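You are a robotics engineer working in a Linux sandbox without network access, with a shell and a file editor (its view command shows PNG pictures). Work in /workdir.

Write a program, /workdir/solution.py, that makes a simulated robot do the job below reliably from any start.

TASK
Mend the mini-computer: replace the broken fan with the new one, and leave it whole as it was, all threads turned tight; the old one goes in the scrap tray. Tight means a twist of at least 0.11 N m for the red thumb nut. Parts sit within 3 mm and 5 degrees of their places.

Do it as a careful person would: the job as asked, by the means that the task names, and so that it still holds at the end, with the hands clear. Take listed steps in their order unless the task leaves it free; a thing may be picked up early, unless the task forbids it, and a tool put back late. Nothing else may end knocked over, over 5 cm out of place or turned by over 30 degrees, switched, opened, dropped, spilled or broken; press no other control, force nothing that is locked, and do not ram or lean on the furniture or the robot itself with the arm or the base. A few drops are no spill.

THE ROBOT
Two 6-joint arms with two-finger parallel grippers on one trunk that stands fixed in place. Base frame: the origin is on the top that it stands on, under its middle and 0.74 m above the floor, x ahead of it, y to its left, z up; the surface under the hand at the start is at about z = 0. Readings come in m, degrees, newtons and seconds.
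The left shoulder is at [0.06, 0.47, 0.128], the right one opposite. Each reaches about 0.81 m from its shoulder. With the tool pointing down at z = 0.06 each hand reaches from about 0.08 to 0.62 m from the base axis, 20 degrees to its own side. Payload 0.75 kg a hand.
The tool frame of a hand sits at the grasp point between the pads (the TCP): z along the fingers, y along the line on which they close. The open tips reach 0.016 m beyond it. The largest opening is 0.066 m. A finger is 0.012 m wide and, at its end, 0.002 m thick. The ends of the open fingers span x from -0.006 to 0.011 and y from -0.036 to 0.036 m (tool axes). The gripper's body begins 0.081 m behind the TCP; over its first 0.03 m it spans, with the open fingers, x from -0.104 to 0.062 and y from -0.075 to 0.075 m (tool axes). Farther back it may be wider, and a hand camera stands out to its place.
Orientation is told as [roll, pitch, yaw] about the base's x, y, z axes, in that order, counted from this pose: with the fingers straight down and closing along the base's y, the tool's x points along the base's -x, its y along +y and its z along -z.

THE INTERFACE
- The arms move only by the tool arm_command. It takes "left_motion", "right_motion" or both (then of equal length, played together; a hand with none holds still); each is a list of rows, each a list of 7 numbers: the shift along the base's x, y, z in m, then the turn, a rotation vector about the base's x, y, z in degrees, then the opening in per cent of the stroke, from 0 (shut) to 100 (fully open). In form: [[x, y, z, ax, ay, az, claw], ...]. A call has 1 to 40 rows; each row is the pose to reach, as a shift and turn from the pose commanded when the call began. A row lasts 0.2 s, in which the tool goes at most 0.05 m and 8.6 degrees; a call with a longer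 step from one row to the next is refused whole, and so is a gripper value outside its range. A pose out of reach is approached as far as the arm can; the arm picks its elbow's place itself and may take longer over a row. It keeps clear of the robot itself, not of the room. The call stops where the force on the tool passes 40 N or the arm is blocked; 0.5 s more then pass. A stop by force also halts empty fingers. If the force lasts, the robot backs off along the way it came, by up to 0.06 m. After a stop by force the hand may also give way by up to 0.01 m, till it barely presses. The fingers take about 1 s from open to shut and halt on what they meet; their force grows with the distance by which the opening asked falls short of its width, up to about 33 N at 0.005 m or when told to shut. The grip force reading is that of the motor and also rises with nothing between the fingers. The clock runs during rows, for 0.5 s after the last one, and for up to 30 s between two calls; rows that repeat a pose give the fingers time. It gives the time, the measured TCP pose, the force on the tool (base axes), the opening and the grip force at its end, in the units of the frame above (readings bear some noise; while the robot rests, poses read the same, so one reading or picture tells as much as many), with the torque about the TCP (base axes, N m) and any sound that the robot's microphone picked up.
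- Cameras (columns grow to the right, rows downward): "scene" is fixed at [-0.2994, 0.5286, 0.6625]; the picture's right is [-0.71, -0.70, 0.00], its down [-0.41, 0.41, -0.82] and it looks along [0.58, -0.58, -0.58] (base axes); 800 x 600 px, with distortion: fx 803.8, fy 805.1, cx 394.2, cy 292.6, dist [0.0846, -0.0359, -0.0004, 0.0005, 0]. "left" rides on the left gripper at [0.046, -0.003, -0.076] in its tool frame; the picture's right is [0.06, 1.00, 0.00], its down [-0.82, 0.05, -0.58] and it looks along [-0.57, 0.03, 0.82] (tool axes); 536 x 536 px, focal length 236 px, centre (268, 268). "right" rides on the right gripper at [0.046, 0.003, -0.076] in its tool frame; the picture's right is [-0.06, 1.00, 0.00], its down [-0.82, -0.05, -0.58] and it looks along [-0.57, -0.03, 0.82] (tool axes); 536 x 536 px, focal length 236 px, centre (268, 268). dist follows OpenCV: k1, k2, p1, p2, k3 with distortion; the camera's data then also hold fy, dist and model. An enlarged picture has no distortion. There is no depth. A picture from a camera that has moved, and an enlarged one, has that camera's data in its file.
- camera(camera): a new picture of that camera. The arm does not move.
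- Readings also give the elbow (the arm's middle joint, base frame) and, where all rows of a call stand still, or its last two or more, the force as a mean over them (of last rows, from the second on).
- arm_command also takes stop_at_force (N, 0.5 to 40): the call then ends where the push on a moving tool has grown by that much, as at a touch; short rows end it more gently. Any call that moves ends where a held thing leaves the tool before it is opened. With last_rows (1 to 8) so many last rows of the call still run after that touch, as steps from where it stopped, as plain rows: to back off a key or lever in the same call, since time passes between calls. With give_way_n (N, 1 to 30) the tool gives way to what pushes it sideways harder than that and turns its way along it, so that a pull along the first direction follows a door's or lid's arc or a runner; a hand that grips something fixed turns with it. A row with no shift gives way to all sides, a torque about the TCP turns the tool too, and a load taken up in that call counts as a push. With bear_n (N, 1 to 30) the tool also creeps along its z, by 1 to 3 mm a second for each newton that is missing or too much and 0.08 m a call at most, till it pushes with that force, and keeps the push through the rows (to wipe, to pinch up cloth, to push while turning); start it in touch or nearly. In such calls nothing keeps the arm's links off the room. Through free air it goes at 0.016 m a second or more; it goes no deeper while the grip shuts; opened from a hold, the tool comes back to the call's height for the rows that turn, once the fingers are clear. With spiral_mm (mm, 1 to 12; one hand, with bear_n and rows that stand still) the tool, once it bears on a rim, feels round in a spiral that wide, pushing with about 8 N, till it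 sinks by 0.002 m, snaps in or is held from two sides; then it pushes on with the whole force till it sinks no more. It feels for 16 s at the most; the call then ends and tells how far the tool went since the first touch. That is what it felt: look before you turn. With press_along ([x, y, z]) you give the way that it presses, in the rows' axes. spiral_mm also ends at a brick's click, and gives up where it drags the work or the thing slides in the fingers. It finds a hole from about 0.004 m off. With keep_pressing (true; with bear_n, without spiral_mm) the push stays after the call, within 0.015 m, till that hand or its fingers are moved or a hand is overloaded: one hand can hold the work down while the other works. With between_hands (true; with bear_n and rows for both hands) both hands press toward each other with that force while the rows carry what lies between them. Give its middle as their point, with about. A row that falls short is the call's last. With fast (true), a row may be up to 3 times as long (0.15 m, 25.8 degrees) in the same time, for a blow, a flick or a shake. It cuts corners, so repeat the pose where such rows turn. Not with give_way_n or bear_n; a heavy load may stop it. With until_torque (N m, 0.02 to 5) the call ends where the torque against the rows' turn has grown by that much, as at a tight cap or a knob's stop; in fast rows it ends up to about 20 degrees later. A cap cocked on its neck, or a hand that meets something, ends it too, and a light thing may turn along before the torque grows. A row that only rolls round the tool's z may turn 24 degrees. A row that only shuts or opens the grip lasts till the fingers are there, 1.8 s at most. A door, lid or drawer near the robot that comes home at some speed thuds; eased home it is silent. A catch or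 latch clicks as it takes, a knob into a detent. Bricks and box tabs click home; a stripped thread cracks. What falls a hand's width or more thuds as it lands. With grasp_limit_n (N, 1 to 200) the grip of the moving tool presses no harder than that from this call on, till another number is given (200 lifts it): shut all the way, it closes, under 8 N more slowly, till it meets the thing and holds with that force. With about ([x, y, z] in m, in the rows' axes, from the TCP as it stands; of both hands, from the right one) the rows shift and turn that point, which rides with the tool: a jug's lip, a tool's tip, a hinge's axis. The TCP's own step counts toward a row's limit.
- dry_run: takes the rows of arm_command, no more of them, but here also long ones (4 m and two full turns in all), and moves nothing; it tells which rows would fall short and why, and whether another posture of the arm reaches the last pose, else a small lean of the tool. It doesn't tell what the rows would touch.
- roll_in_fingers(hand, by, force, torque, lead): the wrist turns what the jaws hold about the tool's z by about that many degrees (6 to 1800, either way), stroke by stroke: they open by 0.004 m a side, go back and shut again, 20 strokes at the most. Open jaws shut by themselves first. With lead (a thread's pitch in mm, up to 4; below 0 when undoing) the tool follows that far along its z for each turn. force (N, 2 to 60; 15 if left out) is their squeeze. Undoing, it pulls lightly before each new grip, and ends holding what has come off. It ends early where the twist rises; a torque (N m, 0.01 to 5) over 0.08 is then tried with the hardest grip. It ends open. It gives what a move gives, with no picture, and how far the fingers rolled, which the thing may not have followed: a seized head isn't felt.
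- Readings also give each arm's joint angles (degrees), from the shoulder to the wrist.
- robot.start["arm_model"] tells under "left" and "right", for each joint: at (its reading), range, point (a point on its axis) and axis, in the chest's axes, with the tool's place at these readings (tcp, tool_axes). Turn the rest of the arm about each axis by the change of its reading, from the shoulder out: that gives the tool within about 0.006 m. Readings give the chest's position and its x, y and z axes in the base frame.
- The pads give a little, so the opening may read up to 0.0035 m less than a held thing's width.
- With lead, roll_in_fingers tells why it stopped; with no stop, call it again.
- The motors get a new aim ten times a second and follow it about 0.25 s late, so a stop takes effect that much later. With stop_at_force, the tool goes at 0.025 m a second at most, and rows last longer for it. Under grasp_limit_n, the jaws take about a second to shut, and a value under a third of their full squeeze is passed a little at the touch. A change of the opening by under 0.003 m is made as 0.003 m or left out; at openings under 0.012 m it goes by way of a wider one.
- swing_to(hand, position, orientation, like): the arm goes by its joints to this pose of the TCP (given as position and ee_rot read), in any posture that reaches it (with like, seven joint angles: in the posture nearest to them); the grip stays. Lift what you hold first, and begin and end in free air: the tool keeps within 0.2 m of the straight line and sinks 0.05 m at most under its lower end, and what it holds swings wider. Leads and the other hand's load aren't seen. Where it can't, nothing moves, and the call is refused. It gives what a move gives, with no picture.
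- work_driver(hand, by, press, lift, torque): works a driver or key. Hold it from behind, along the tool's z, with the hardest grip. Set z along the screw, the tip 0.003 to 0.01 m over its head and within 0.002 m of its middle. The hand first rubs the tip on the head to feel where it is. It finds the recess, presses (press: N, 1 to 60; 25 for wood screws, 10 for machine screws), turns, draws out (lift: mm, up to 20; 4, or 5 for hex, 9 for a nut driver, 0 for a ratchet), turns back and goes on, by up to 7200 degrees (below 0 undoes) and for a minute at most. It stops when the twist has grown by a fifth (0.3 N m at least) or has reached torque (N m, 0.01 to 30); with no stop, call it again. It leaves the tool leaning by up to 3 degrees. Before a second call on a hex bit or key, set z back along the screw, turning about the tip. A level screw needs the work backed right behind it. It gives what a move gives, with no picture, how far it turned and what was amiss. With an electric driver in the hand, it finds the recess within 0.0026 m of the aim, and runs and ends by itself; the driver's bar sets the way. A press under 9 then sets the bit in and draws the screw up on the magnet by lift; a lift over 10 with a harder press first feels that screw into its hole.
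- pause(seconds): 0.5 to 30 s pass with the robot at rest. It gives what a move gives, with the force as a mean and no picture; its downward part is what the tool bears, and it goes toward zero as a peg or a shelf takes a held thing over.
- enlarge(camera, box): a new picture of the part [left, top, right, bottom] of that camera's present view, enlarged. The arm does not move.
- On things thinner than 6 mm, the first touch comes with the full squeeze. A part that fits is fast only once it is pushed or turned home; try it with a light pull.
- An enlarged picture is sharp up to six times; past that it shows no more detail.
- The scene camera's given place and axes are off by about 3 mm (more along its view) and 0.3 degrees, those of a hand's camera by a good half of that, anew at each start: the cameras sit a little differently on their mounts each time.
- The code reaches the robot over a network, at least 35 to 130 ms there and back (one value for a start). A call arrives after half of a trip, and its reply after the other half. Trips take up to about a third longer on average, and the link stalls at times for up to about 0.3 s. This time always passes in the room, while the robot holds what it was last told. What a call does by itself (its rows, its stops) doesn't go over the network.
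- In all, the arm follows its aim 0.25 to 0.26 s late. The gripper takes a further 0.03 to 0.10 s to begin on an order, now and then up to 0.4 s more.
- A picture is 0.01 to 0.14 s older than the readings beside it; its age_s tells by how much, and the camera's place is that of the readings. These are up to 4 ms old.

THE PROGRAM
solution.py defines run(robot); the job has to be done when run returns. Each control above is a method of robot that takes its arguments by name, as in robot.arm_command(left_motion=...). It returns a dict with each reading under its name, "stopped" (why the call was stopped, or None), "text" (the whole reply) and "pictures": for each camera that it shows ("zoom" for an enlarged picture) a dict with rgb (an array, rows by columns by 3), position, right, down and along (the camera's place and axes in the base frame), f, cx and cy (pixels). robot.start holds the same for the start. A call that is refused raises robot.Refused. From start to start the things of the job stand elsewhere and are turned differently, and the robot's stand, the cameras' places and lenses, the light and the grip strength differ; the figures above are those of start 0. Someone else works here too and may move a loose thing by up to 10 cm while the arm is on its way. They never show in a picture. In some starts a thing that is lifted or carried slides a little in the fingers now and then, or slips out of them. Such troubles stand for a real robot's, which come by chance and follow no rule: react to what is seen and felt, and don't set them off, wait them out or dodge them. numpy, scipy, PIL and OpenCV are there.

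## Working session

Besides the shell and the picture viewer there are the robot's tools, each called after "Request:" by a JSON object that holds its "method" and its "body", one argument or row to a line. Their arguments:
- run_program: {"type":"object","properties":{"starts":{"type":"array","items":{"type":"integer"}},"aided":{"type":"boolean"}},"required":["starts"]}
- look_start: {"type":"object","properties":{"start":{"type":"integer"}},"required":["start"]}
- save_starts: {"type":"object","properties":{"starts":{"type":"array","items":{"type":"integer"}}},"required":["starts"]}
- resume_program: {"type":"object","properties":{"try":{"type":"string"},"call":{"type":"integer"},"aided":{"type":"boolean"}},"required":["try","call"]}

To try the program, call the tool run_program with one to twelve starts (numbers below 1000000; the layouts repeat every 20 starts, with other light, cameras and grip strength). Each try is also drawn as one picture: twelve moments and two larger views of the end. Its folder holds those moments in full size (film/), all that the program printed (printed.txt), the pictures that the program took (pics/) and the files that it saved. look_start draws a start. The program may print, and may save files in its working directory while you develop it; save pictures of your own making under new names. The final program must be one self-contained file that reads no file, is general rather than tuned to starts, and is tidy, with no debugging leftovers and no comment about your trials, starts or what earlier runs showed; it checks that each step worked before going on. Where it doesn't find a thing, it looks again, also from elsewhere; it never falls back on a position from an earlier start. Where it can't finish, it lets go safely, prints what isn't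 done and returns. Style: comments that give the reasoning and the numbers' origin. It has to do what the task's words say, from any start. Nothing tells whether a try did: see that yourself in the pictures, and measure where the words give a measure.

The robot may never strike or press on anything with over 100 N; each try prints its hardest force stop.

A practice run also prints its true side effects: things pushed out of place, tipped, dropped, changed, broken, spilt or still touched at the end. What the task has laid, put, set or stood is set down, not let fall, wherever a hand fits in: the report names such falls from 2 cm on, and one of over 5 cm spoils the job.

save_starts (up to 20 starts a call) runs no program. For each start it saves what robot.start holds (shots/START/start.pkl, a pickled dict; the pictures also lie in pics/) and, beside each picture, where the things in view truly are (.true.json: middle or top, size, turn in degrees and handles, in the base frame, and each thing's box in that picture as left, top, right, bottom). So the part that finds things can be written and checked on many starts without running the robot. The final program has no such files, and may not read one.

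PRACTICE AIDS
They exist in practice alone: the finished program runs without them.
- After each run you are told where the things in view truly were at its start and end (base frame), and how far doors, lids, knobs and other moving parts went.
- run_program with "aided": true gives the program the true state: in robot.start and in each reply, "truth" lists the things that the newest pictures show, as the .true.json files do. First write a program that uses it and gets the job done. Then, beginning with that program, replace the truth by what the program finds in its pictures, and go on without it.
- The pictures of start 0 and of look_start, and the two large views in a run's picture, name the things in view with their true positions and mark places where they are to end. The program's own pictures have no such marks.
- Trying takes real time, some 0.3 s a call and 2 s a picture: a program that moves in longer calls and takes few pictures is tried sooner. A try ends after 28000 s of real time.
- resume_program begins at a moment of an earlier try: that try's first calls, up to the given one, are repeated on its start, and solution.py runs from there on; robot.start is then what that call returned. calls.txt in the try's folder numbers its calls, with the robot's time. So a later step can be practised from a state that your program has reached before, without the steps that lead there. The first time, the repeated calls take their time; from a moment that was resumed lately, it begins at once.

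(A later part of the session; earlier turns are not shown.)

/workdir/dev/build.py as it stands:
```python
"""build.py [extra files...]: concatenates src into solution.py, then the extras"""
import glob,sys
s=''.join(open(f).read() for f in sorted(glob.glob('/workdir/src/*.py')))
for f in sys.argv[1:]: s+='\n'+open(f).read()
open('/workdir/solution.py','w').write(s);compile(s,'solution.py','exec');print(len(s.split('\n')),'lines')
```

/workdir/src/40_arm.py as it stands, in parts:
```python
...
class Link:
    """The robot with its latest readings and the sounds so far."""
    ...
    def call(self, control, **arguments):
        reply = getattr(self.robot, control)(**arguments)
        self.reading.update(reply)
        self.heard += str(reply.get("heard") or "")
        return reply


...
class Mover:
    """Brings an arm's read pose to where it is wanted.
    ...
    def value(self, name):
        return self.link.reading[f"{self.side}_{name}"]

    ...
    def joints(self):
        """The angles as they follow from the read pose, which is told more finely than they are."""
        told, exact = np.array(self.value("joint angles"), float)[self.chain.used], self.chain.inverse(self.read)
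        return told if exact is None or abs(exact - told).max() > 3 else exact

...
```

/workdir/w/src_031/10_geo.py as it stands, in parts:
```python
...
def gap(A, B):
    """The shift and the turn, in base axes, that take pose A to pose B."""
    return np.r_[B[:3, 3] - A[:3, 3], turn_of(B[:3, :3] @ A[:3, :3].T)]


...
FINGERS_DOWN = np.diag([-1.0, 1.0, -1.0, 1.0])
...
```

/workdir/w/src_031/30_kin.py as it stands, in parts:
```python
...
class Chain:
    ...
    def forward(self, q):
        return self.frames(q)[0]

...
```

View /workdir/runs/032_start349/film.png

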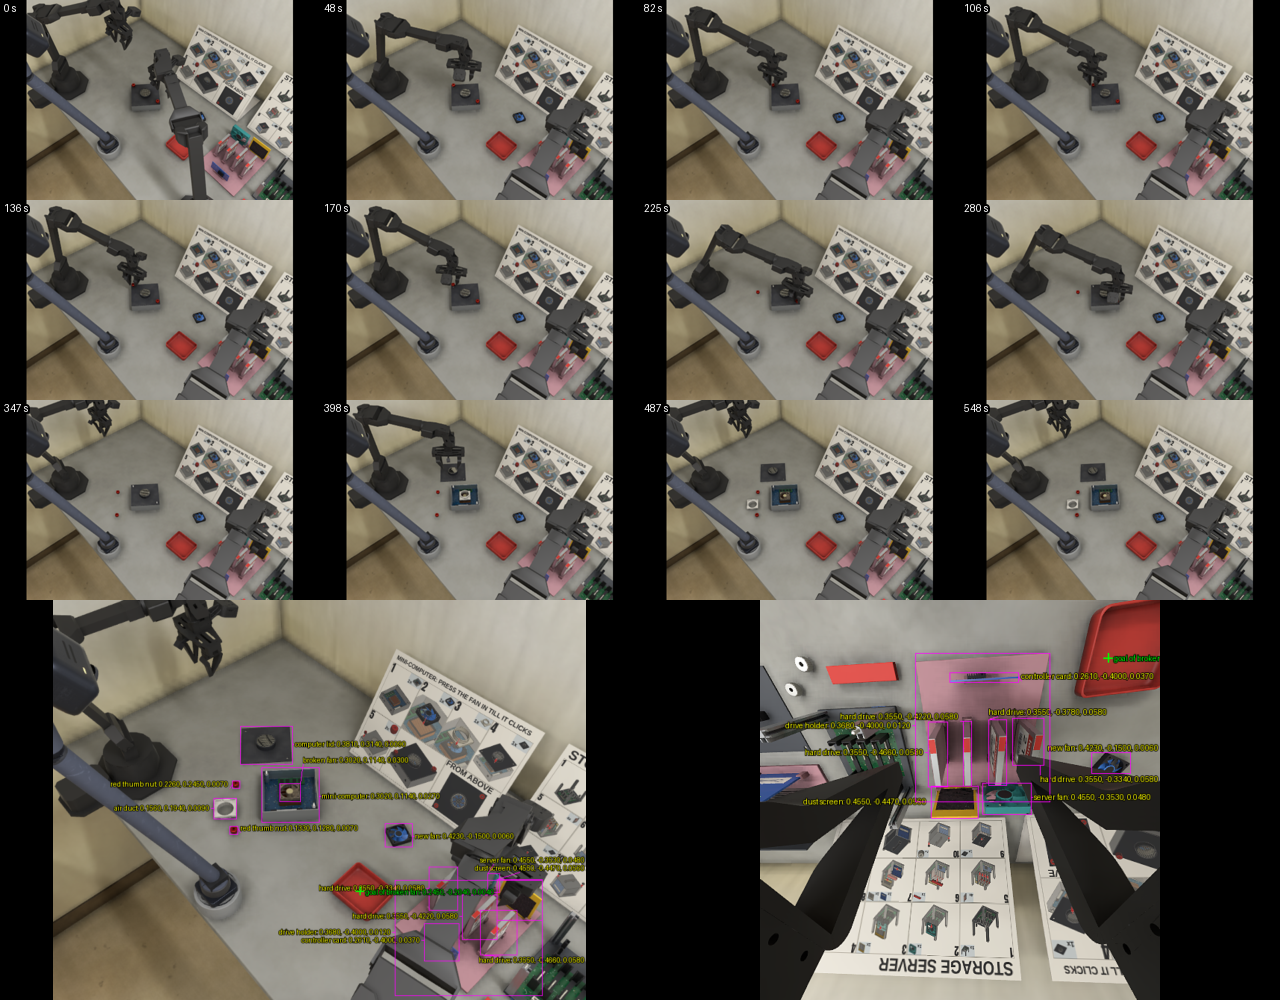

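```bash
cd /workdir; cat > solution.py <<'EOF'
import numpy as np
def run(robot):
    def show(tag,r): print(tag,r['time_s'],r['right_joint angles'],r['right_position'],r['right_ee_rot'],r['stopped'],[l for l in r['text'].split('\n') if not l.startswith(('left','right','chest','time','truth'))])
    show('pause',robot.pause(seconds=3))
    r=robot.pause(seconds=.5);p=np.array(r['right_position'])
    print(robot.dry_run(right_motion=[[-0.03,-0.06,0,0,0,0,100]])['text'])
    for pos,like in (([0.31,-0.09,0.22],[56,25,0,55,0,100,56]),([0.30,-0.20,0.25],[48,0,0,85,0,95,48]),([0.30,-0.42,0.25],[11,-23,0,108,0,94,11])):
        try: show('swing',robot.swing_to(hand='right',position=pos,orientation=[0,0,0],like=like))
        except robot.Refused as e: print('refused',e)
        show('pause',robot.pause(seconds=1))
EOF
```

```text
(no output)
```

Request:
{"method": "run_program", "body": {
  "starts": [343,303],
  "aided": true
}}

```text
start 343: the program ran to its end; ended at 14 s after 9 calls; force stops 0; side effects: none; picture: runs/033_start343/film.png
truly, at the start (base frame, m): mini-computer middle [0.41, 0.174, 0.027], turned -42.0 degrees; air duct middle [0.41, 0.174, 0.041], turned -42.0 degrees; computer lid middle [0.41, 0.174, 0.051], turned -42.0 degrees; new fan middle [0.249, 0.113, 0.006], turned 17.0 degrees; red thumb nut middle [0.328, 0.169, 0.052], turned -42.0 degrees; red thumb nut middle [0.492, 0.179, 0.052], turned -42.0 degrees; broken fan middle [0.41, 0.174, 0.03], turned -42.0 degrees; scrap tray top [0.339, -0.113, 0.004], turned 31.0 degrees; scrap tray middle [0.339, -0.113, 0.013], turned 31.0 degrees; hard drive middle [0.355, -0.234, 0.058], turned -90.0 degrees; hard drive middle [0.355, -0.278, 0.058], turned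 -90.0 degrees; server fan middle [0.455, -0.253, 0.048], turned -90.0 degrees; repair leaflet middle [0.633, 0.028, 0.133], turned -90.0 degrees; hard drive middle [0.355, -0.322, 0.058], turned -90.0 degrees; controller card middle [0.261, -0.3, 0.037], turned -90.0 degrees; drive holder middle [0.368, -0.3, 0.012], turned -90.0 degrees
truly, at the end (base frame, m): mini-computer middle [0.41, 0.174, 0.027], turned -42.0 degrees; air duct middle [0.41, 0.174, 0.041], turned -42.0 degrees; computer lid middle [0.41, 0.174, 0.051], turned -42.0 degrees; new fan middle [0.249, 0.113, 0.006], turned 17.0 degrees; red thumb nut middle [0.328, 0.169, 0.052], turned -42.0 degrees; red thumb nut middle [0.492, 0.179, 0.052], turned -42.0 degrees; broken fan middle [0.41, 0.174, 0.03], turned -42.0 degrees; scrap tray top [0.339, -0.113, 0.004], turned 31.0 degrees; hard drive middle [0.355, -0.234, 0.058], turned -90.0 degrees; scrap tray middle [0.339, -0.113, 0.013], turned 31.0 degrees; server fan middle [0.455, -0.253, 0.048], turned -90.0 degrees; hard drive middle [0.355, -0.278, 0.058], turned -90.0 degrees; repair leaflet middle [0.633, 0.028, 0.133], turned -90.0 degrees; hard drive middle [0.355, -0.322, 0.058], turned -90.0 degrees; drive holder middle [0.368, -0.3, 0.012], turned -90.0 degrees; dust screen middle [0.455, -0.347, 0.056], turned -90.0 degrees
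pause 3.6 [56.6, 54.5, 0.0, 8.9, 0.2, 120.3, 56.4] [0.3534, -0.0236, 0.1886] [-3.0, 2.1, 0.2] None []
every row is in reach
swing 6.7 [56.6, 54.6, 0.0, 1.9, 0.2, 126.7, 56.4] [0.3447, -0.0371, 0.219] [-2.6, 1.9, 0.2] None []
pause 8.3 [56.6, 54.7, 0.0, 1.9, 0.2, 126.7, 56.4] [0.3447, -0.0371, 0.219] [-2.6, 1.9, 0.2] None []
swing 9.5 [53.5, 53.3, 0.0, 1.9, -0.1, 126.7, 53.9] [0.367, -0.0557, 0.2314] [-1.6, 1.0, -0.5] None []
pause 11.1 [53.5, 53.2, 0.0, 1.9, -0.1, 126.7, 53.9] [0.3669, -0.0557, 0.232] [-1.5, 1.0, -0.5] None []
swing 12.7 [48.8, 50.8, 0.0, 1.9, 0.0, 126.7, 49.1] [0.3965, -0.0858, 0.254] [0.5, -0.5, -0.4] None []
pause 14.3 [48.8, 50.7, 0.0, 1.8, 0.0, 126.7, 49.1] [0.3964, -0.0859, 0.255] [0.5, -0.5, -0.4] None []

start 303: the program ran to its end; ended at 14 s after 9 calls; force stops 0; side effects: none; picture: runs/033_start303/film.png
truly, at the start (base frame, m): mini-computer middle [0.41, 0.174, 0.027], turned -42.0 degrees; air duct middle [0.41, 0.174, 0.041], turned -42.0 degrees; computer lid middle [0.41, 0.174, 0.051], turned -42.0 degrees; new fan middle [0.249, 0.113, 0.006], turned 17.0 degrees; red thumb nut middle [0.328, 0.169, 0.052], turned -42.0 degrees; red thumb nut middle [0.492, 0.178, 0.052], turned -42.0 degrees; broken fan middle [0.41, 0.174, 0.03], turned -42.0 degrees; scrap tray top [0.339, -0.114, 0.004], turned 31.0 degrees; scrap tray middle [0.339, -0.114, 0.013], turned 31.0 degrees; hard drive middle [0.355, -0.234, 0.058], turned -90.0 degrees; hard drive middle [0.355, -0.278, 0.058], turned -90.0 degrees; server fan middle [0.455, -0.253, 0.048], turned -90.0 degrees; repair leaflet middle [0.633, 0.028, 0.133], turned -90.0 degrees; hard drive middle [0.355, -0.322, 0.058], turned -90.0 degrees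; controller card middle [0.261, -0.3, 0.037], turned -90.0 degrees; drive holder middle [0.367, -0.3, 0.012], turned -90.0 degrees
truly, at the end (base frame, m): mini-computer middle [0.41, 0.174, 0.027], turned -42.0 degrees; air duct middle [0.41, 0.174, 0.041], turned -42.0 degrees; computer lid middle [0.41, 0.174, 0.051], turned -42.0 degrees; new fan middle [0.249, 0.113, 0.006], turned 17.0 degrees; red thumb nut middle [0.328, 0.169, 0.052], turned -42.0 degrees; red thumb nut middle [0.492, 0.178, 0.052], turned -42.0 degrees; broken fan middle [0.41, 0.174, 0.03], turned -42.0 degrees; scrap tray top [0.339, -0.114, 0.004], turned 31.0 degrees; hard drive middle [0.355, -0.234, 0.058], turned -90.0 degrees; scrap tray middle [0.339, -0.114, 0.013], turned 31.0 degrees; server fan middle [0.455, -0.253, 0.048], turned -90.0 degrees; hard drive middle [0.355, -0.278, 0.058], turned -90.0 degrees; repair leaflet middle [0.633, 0.028, 0.133], turned -90.0 degrees; hard drive middle [0.355, -0.322, 0.058], turned -90.0 degrees; drive holder middle [0.367, -0.3, 0.012], turned -90.0 degrees; controller card middle [0.261, -0.3, 0.037], turned -90.0 degrees
pause 3.6 [56.6, 53.8, 0.0, 10.5, 0.3, 119.4, 56.4] [0.3536, -0.0231, 0.1885] [-2.9, 2.1, 0.2] None []
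every row is in reach
swing 6.6 [56.6, 55.0, 0.0, 1.1, 0.2, 126.7, 56.4] [0.345, -0.0362, 0.2189] [-2.2, 1.7, 0.3] None []
pause 8.2 [56.6, 55.0, 0.0, 1.2, 0.2, 126.7, 56.4] [0.345, -0.0363, 0.2189] [-2.3, 1.7, 0.3] None []
swing 9.4 [50.2, 50.9, 0.0, 1.6, 0.0, 126.7, 50.9] [0.3869, -0.077, 0.2537] [0.6, -0.5, -0.7] None []
pause 11.0 [50.5, 50.9, 0.0, 1.6, 0.0, 126.7, 50.9] [0.3848, -0.0755, 0.2542] [0.6, -0.5, -0.4] None []
swing 12.5 [50.5, 50.8, 0.0, 1.6, 0.0, 126.8, 50.9] [0.3846, -0.0756, 0.2546] [0.7, -0.5, -0.4] None []
pause 14.1 [50.5, 50.8, 0.0, 1.6, 0.0, 126.8, 50.9] [0.3845, -0.0758, 0.2549] [0.7, -0.6, -0.4] None []
```

```bash
cd /workdir; cat > dev/exp_elbow.py <<'EOF'
def run(robot):
    link=Link(robot);m=Mover(link,'right')
    def show(tag):
        r=link.reading;print(tag,r['time_s'],r['right_joint angles'],r['right_position'],r['right_ee_rot'],r.get('stopped'),[l[:150] for l in r['text'].split('\n') if not l.startswith(('left','right','chest','time','truth'))])
    def swing(q):
        T=m.chain.forward(q);angles = Rotation.from_matrix((T @ FINGERS_DOWN)[:3, :3]).as_euler("xyz", degrees=True)
        like=np.array(m.value("joint angles"),float);like[m.chain.used]=q
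        try: link.call("swing_to", hand='right', position=T[:3, 3].tolist(),orientation=angles.tolist(), like=like.tolist());m.command=T
        except robot.Refused as e: print('refused',e)
    def rows(qs):
        P=[m.chain.forward(q) for q in qs]
        link.call('arm_command',right_motion=[[*gap(m.command,T).tolist(),100] for T in P]);m.command=P[-1]
    link.call('pause',seconds=3);show('pause')
    q0=np.array([56.6,50,11,0,119,56.4])
    for trial in range(2):
        if trial: 
            # worst case: back on to the wrong side
            swing(np.array([56.6,48,11,0,112,56.4]));show('straight');link.call('pause',seconds=3);show('pause')
            swing(np.array([56.6,36,35,0,108,56.4]));show('wrong?')
        q=m.joints.copy();swing(q);show('on the spot')
        a=q.copy();a[1]-=(11-a[2])*.5;a[2]=11;b=a.copy();b[4]=136
        rows(np.linspace(q,b,6)[1:]);show('lean')
        c=b+[0,-14,24,0,-10,0]
        rows(np.linspace(b,c,6)[1:]);show('bend')
        d=c.copy();d[4]=180-c[1]-c[2]
        rows(np.linspace(c,d,6)[1:]);show('upright')
EOF
python3 dev/build.py dev/exp_elbow.py
```

```text
2178 lines
```

Request:
{"method": "run_program", "body": {
  "starts": [343,303,200],
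  "aided": true
}}

```text
start 343: the program ran to its end; ended at 21 s after 12 calls; force stops 0; side effects: none; picture: runs/034_start343/film.png
truly, at the start (base frame, m): mini-computer middle [0.41, 0.174, 0.027], turned -42.0 degrees; air duct middle [0.41, 0.174, 0.041], turned -42.0 degrees; computer lid middle [0.41, 0.174, 0.051], turned -42.0 degrees; new fan middle [0.249, 0.113, 0.006], turned 17.0 degrees; red thumb nut middle [0.328, 0.169, 0.052], turned -42.0 degrees; red thumb nut middle [0.492, 0.179, 0.052], turned -42.0 degrees; broken fan middle [0.41, 0.174, 0.03], turned -42.0 degrees; scrap tray top [0.339, -0.113, 0.004], turned 31.0 degrees; scrap tray middle [0.339, -0.113, 0.013], turned 31.0 degrees; hard drive middle [0.355, -0.234, 0.058], turned -90.0 degrees; hard drive middle [0.355, -0.278, 0.058], turned -90.0 degrees; server fan middle [0.455, -0.253, 0.048], turned -90.0 degrees; repair leaflet middle [0.633, 0.028, 0.133], turned -90.0 degrees; hard drive middle [0.355, -0.322, 0.058], turned -90.0 degrees; controller card middle [0.261, -0.3, 0.037], turned -90.0 degrees; drive holder middle [0.368, -0.3, 0.012], turned -90.0 degrees
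truly, at the end (base frame, m): mini-computer middle [0.41, 0.174, 0.027], turned -42.0 degrees; air duct middle [0.41, 0.174, 0.041], turned -42.0 degrees; computer lid middle [0.41, 0.174, 0.051], turned -42.0 degrees; new fan middle [0.249, 0.113, 0.006], turned 17.0 degrees; red thumb nut middle [0.328, 0.169, 0.052], turned -42.0 degrees; red thumb nut middle [0.492, 0.179, 0.052], turned -42.0 degrees; broken fan middle [0.41, 0.174, 0.03], turned -42.0 degrees; scrap tray top [0.339, -0.113, 0.004], turned 31.0 degrees; scrap tray middle [0.339, -0.113, 0.013], turned 31.0 degrees; hard drive middle [0.355, -0.234, 0.058], turned -90.0 degrees; hard drive middle [0.355, -0.278, 0.058], turned -90.0 degrees; server fan middle [0.455, -0.253, 0.048], turned -90.0 degrees; repair leaflet middle [0.633, 0.028, 0.133], turned -90.0 degrees; hard drive middle [0.355, -0.322, 0.058], turned -90.0 degrees; controller card middle [0.261, -0.3, 0.037], turned -90.0 degrees; drive holder middle [0.368, -0.3, 0.012], turned -90.0 degrees
pause 3.6 [56.6, 54.5, 0.0, 8.9, 0.2, 120.3, 56.4] [0.3534, -0.0236, 0.1886] [-3.0, 2.1, 0.2] None []
on the spot 4.5 [56.6, 54.1, 0.0, 10.7, 0.2, 119.3, 56.4] [0.3539, -0.0227, 0.1843] [-3.3, 2.4, 0.2] None []
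lean 5.9 [56.6, 49.9, 0.0, 21.6, 0.3, 124.5, 56.2] [0.3329, -0.0543, 0.1792] [-13.2, 9.0, -0.5] None []
bend 7.6 [56.6, 40.4, 0.0, 37.7, 0.3, 119.3, 56.2] [0.32, -0.0741, 0.1895] [-14.5, 9.8, -0.7] None []
upright 9.2 [56.6, 39.6, 0.0, 39.8, 0.2, 97.6, 56.3] [0.3581, -0.0165, 0.1768] [2.6, -1.6, 0.3] None []
straight 10.5 [56.6, 48.6, 0.0, 12.7, 0.2, 111.9, 56.3] [0.3629, -0.0094, 0.2275] [5.7, -3.7, 0.2] None []
pause 14.1 [56.6, 48.4, 0.0, 13.5, 0.1, 110.9, 56.3] [0.3645, -0.0074, 0.2253] [6.0, -3.9, 0.1] None []
wrong? 15.3 [56.6, 38.0, 0.0, 34.6, 0.0, 108.0, 56.3] [0.3438, -0.0394, 0.218] [-0.5, 0.3, 0.3] None []
on the spot 16.2 [56.6, 38.2, 0.0, 35.3, 0.1, 108.0, 56.3] [0.3431, -0.0401, 0.2125] [-1.2, 0.9, 0.3] None []
lean 17.8 [56.6, 44.3, 0.0, 25.0, 0.1, 123.2, 56.3] [0.3294, -0.0611, 0.2118] [-10.4, 6.9, -0.3] None []
bend 19.4 [56.6, 36.6, 0.0, 37.3, 0.1, 121.7, 56.2] [0.3138, -0.0848, 0.224] [-13.0, 8.6, -0.6] None []
upright 21.1 [56.6, 35.6, 0.0, 39.9, 0.0, 103.2, 56.1] [0.345, -0.0375, 0.2129] [1.1, -0.7, 0.5] None []

start 303: the program ran to its end; ended at 21 s after 12 calls; force stops 0; side effects: none; picture: runs/034_start303/film.png
truly, at the start (base frame, m): mini-computer middle [0.41, 0.174, 0.027], turned -42.0 degrees; air duct middle [0.41, 0.174, 0.041], turned -42.0 degrees; computer lid middle [0.41, 0.174, 0.051], turned -42.0 degrees; new fan middle [0.249, 0.113, 0.006], turned 17.0 degrees; red thumb nut middle [0.328, 0.169, 0.052], turned -42.0 degrees; red thumb nut middle [0.492, 0.178, 0.052], turned -42.0 degrees; broken fan middle [0.41, 0.174, 0.03], turned -42.0 degrees; scrap tray top [0.339, -0.114, 0.004], turned 31.0 degrees; scrap tray middle [0.339, -0.114, 0.013], turned 31.0 degrees; hard drive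 middle [0.355, -0.234, 0.058], turned -90.0 degrees; hard drive middle [0.355, -0.278, 0.058], turned -90.0 degrees; server fan middle [0.455, -0.253, 0.048], turned -90.0 degrees; repair leaflet middle [0.633, 0.028, 0.133], turned -90.0 degrees; hard drive middle [0.355, -0.322, 0.058], turned -90.0 degrees; controller card middle [0.261, -0.3, 0.037], turned -90.0 degrees; drive holder middle [0.367, -0.3, 0.012], turned -90.0 degrees
truly, at the end (base frame, m): mini-computer middle [0.41, 0.174, 0.027], turned -42.0 degrees; air duct middle [0.41, 0.174, 0.041], turned -42.0 degrees; computer lid middle [0.41, 0.174, 0.051], turned -42.0 degrees; new fan middle [0.249, 0.113, 0.006], turned 17.0 degrees; red thumb nut middle [0.328, 0.169, 0.052], turned -42.0 degrees; red thumb nut middle [0.492, 0.178, 0.052], turned -42.0 degrees; broken fan middle [0.41, 0.174, 0.03], turned -42.0 degrees; scrap tray top [0.339, -0.114, 0.004], turned 31.0 degrees; scrap tray middle [0.339, -0.114, 0.013], turned 31.0 degrees; hard drive middle [0.355, -0.234, 0.058], turned -90.0 degrees; hard drive middle [0.355, -0.278, 0.058], turned -90.0 degrees; server fan middle [0.455, -0.253, 0.048], turned -90.0 degrees; repair leaflet middle [0.633, 0.028, 0.133], turned -90.0 degrees; hard drive middle [0.355, -0.322, 0.058], turned -90.0 degrees; controller card middle [0.261, -0.3, 0.037], turned -90.0 degrees; drive holder middle [0.367, -0.3, 0.012], turned -90.0 degrees
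pause 3.6 [56.6, 53.8, 0.0, 10.5, 0.3, 119.4, 56.4] [0.3536, -0.0231, 0.1885] [-2.9, 2.1, 0.2] None []
on the spot 4.4 [56.6, 51.7, 0.0, 15.6, 0.3, 116.7, 56.4] [0.3538, -0.0225, 0.1836] [-3.2, 2.4, 0.3] None []
lean 5.8 [56.6, 50.5, 0.0, 20.6, 0.3, 121.5, 56.3] [0.3395, -0.0441, 0.1744] [-10.5, 7.2, -0.3] None []
bend 7.4 [56.6, 40.8, 0.0, 36.6, 0.3, 119.7, 56.3] [0.3208, -0.0726, 0.1904] [-14.2, 9.6, -0.8] None []
upright 9.2 [56.6, 39.8, 0.0, 39.8, 0.4, 97.4, 56.3] [0.3578, -0.0155, 0.1752] [2.7, -1.4, 0.3] None []
straight 10.5 [56.6, 48.3, 0.0, 13.6, 0.1, 111.4, 56.5] [0.3633, -0.0091, 0.2261] [5.7, -3.7, -0.1] None []
pause 14.1 [56.6, 48.3, 0.0, 13.5, 0.1, 111.2, 56.5] [0.3635, -0.0086, 0.2269] [5.9, -3.8, -0.1] None []
wrong? 15.3 [56.6, 38.3, 0.0, 34.8, 0.1, 108.3, 56.5] [0.3429, -0.04, 0.2143] [-1.1, 0.8, 0.1] None []
on the spot 16.1 [56.6, 38.3, 0.0, 35.9, 0.1, 107.7, 56.5] [0.3429, -0.0403, 0.2086] [-1.6, 1.1, 0.1] None []
lean 17.5 [56.6, 46.4, 0.0, 22.9, 0.2, 122.8, 56.5] [0.3329, -0.0545, 0.2027] [-10.0, 6.8, -0.4] None []
bend 19.2 [56.6, 36.6, 0.0, 38.2, 0.2, 119.6, 56.5] [0.3163, -0.0802, 0.2187] [-12.0, 8.0, -0.7] None []
upright 20.8 [56.6, 36.1, 0.0, 39.9, 0.2, 101.4, 56.5] [0.3482, -0.0313, 0.2079] [2.2, -1.3, 0.1] None []

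start 200: the program ran to its end; ended at 20 s after 12 calls; force stops 0; side effects: none; picture: runs/034_start200/film.png
truly, at the start (base frame, m): mini-computer middle [0.187, 0.07, 0.027], turned -62.0 degrees; air duct middle [0.187, 0.07, 0.041], turned -62.0 degrees; computer lid middle [0.187, 0.07, 0.051], turned -62.0 degrees; new fan middle [0.384, 0.017, 0.006], turned 65.0 degrees; red thumb nut middle [0.109, 0.094, 0.052], turned -62.0 degrees; red thumb nut middle [0.265, 0.045, 0.052], turned -62.0 degrees; broken fan middle [0.187, 0.07, 0.03], turned -62.0 degrees; scrap tray top [0.27, -0.114, 0.004], turned 88.0 degrees; scrap tray middle [0.27, -0.114, 0.013], turned 88.0 degrees; hard drive middle [0.355, -0.234, 0.058], turned -90.0 degrees; repair leaflet middle [0.59, 0.056, 0.133], turned -92.0 degrees; hard drive middle [0.355, -0.278, 0.058], turned -90.0 degrees; server fan middle [0.455, -0.253, 0.048], turned -90.0 degrees; hard drive middle [0.355, -0.322, 0.058], turned -90.0 degrees; controller card middle [0.261, -0.3, 0.037], turned -90.0 degrees; drive holder middle [0.368, -0.3, 0.012], turned -90.0 degrees
truly, at the end (base frame, m): mini-computer middle [0.187, 0.07, 0.027], turned -62.0 degrees; air duct middle [0.187, 0.07, 0.041], turned -62.0 degrees; computer lid middle [0.187, 0.07, 0.051], turned -62.0 degrees; new fan middle [0.384, 0.017, 0.006], turned 65.0 degrees; red thumb nut middle [0.109, 0.094, 0.052], turned -62.0 degrees; red thumb nut middle [0.265, 0.045, 0.052], turned -62.0 degrees; broken fan middle [0.187, 0.07, 0.03], turned -62.0 degrees; scrap tray top [0.27, -0.114, 0.004], turned 88.0 degrees; scrap tray middle [0.27, -0.114, 0.013], turned 88.0 degrees; hard drive middle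 [0.355, -0.234, 0.058], turned -90.0 degrees; repair leaflet middle [0.59, 0.056, 0.133], turned -92.0 degrees; server fan middle [0.455, -0.253, 0.048], turned -90.0 degrees; hard drive middle [0.355, -0.322, 0.058], turned -90.0 degrees; controller card middle [0.261, -0.3, 0.037], turned -90.0 degrees; drive holder middle [0.368, -0.3, 0.012], turned -90.0 degrees; hard drive middle [0.355, -0.366, 0.058], turned -90.0 degrees
pause 3.6 [56.6, 48.4, 0.0, 14.0, -0.1, 117.9, 56.3] [0.3516, -0.0291, 0.2225] [-0.3, 0.0, 0.2] None []
on the spot 4.3 [56.6, 48.9, 0.0, 14.3, -0.1, 117.8, 56.3] [0.3522, -0.0284, 0.2156] [-0.9, 0.4, 0.2] None []
lean 5.7 [56.6, 46.5, 0.0, 22.4, -0.2, 124.6, 56.2] [0.3315, -0.0599, 0.2051] [-11.4, 7.3, -0.5] None []
bend 7.2 [56.5, 36.9, 0.0, 36.8, -0.2, 119.5, 56.2] [0.3195, -0.0782, 0.2216] [-11.2, 7.1, -0.5] None []
upright 8.8 [56.6, 35.9, 0.0, 40.1, -0.2, 100.8, 56.3] [0.3506, -0.0312, 0.2102] [2.6, -2.0, 0.2] None []
straight 10.1 [56.6, 46.3, 0.0, 17.7, -0.1, 108.6, 56.3] [0.3654, -0.0083, 0.2262] [6.2, -4.3, 0.0] None []
pause 13.6 [56.6, 46.5, 0.0, 17.0, -0.1, 108.8, 56.3] [0.3654, -0.0081, 0.2273] [6.3, -4.4, 0.0] None []
wrong? 14.8 [56.6, 38.1, 0.0, 35.7, -0.1, 107.6, 56.3] [0.3442, -0.0402, 0.212] [-1.1, 0.6, 0.2] None []
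on the spot 15.6 [56.6, 38.3, 0.0, 36.0, -0.2, 107.6, 56.3] [0.344, -0.0406, 0.2084] [-1.6, 0.9, 0.2] None []
lean 16.9 [56.6, 46.1, 0.0, 20.4, -0.1, 126.0, 56.2] [0.3297, -0.0614, 0.2176] [-10.5, 6.8, -0.3] None []
bend 18.5 [56.6, 37.2, 0.0, 37.0, 0.0, 120.3, 56.2] [0.3177, -0.0801, 0.2191] [-12.2, 7.9, -0.6] None []
upright 20.2 [56.6, 36.0, 0.0, 40.5, -0.1, 101.0, 56.3] [0.35, -0.032, 0.2059] [2.0, -1.5, 0.2] None []
```

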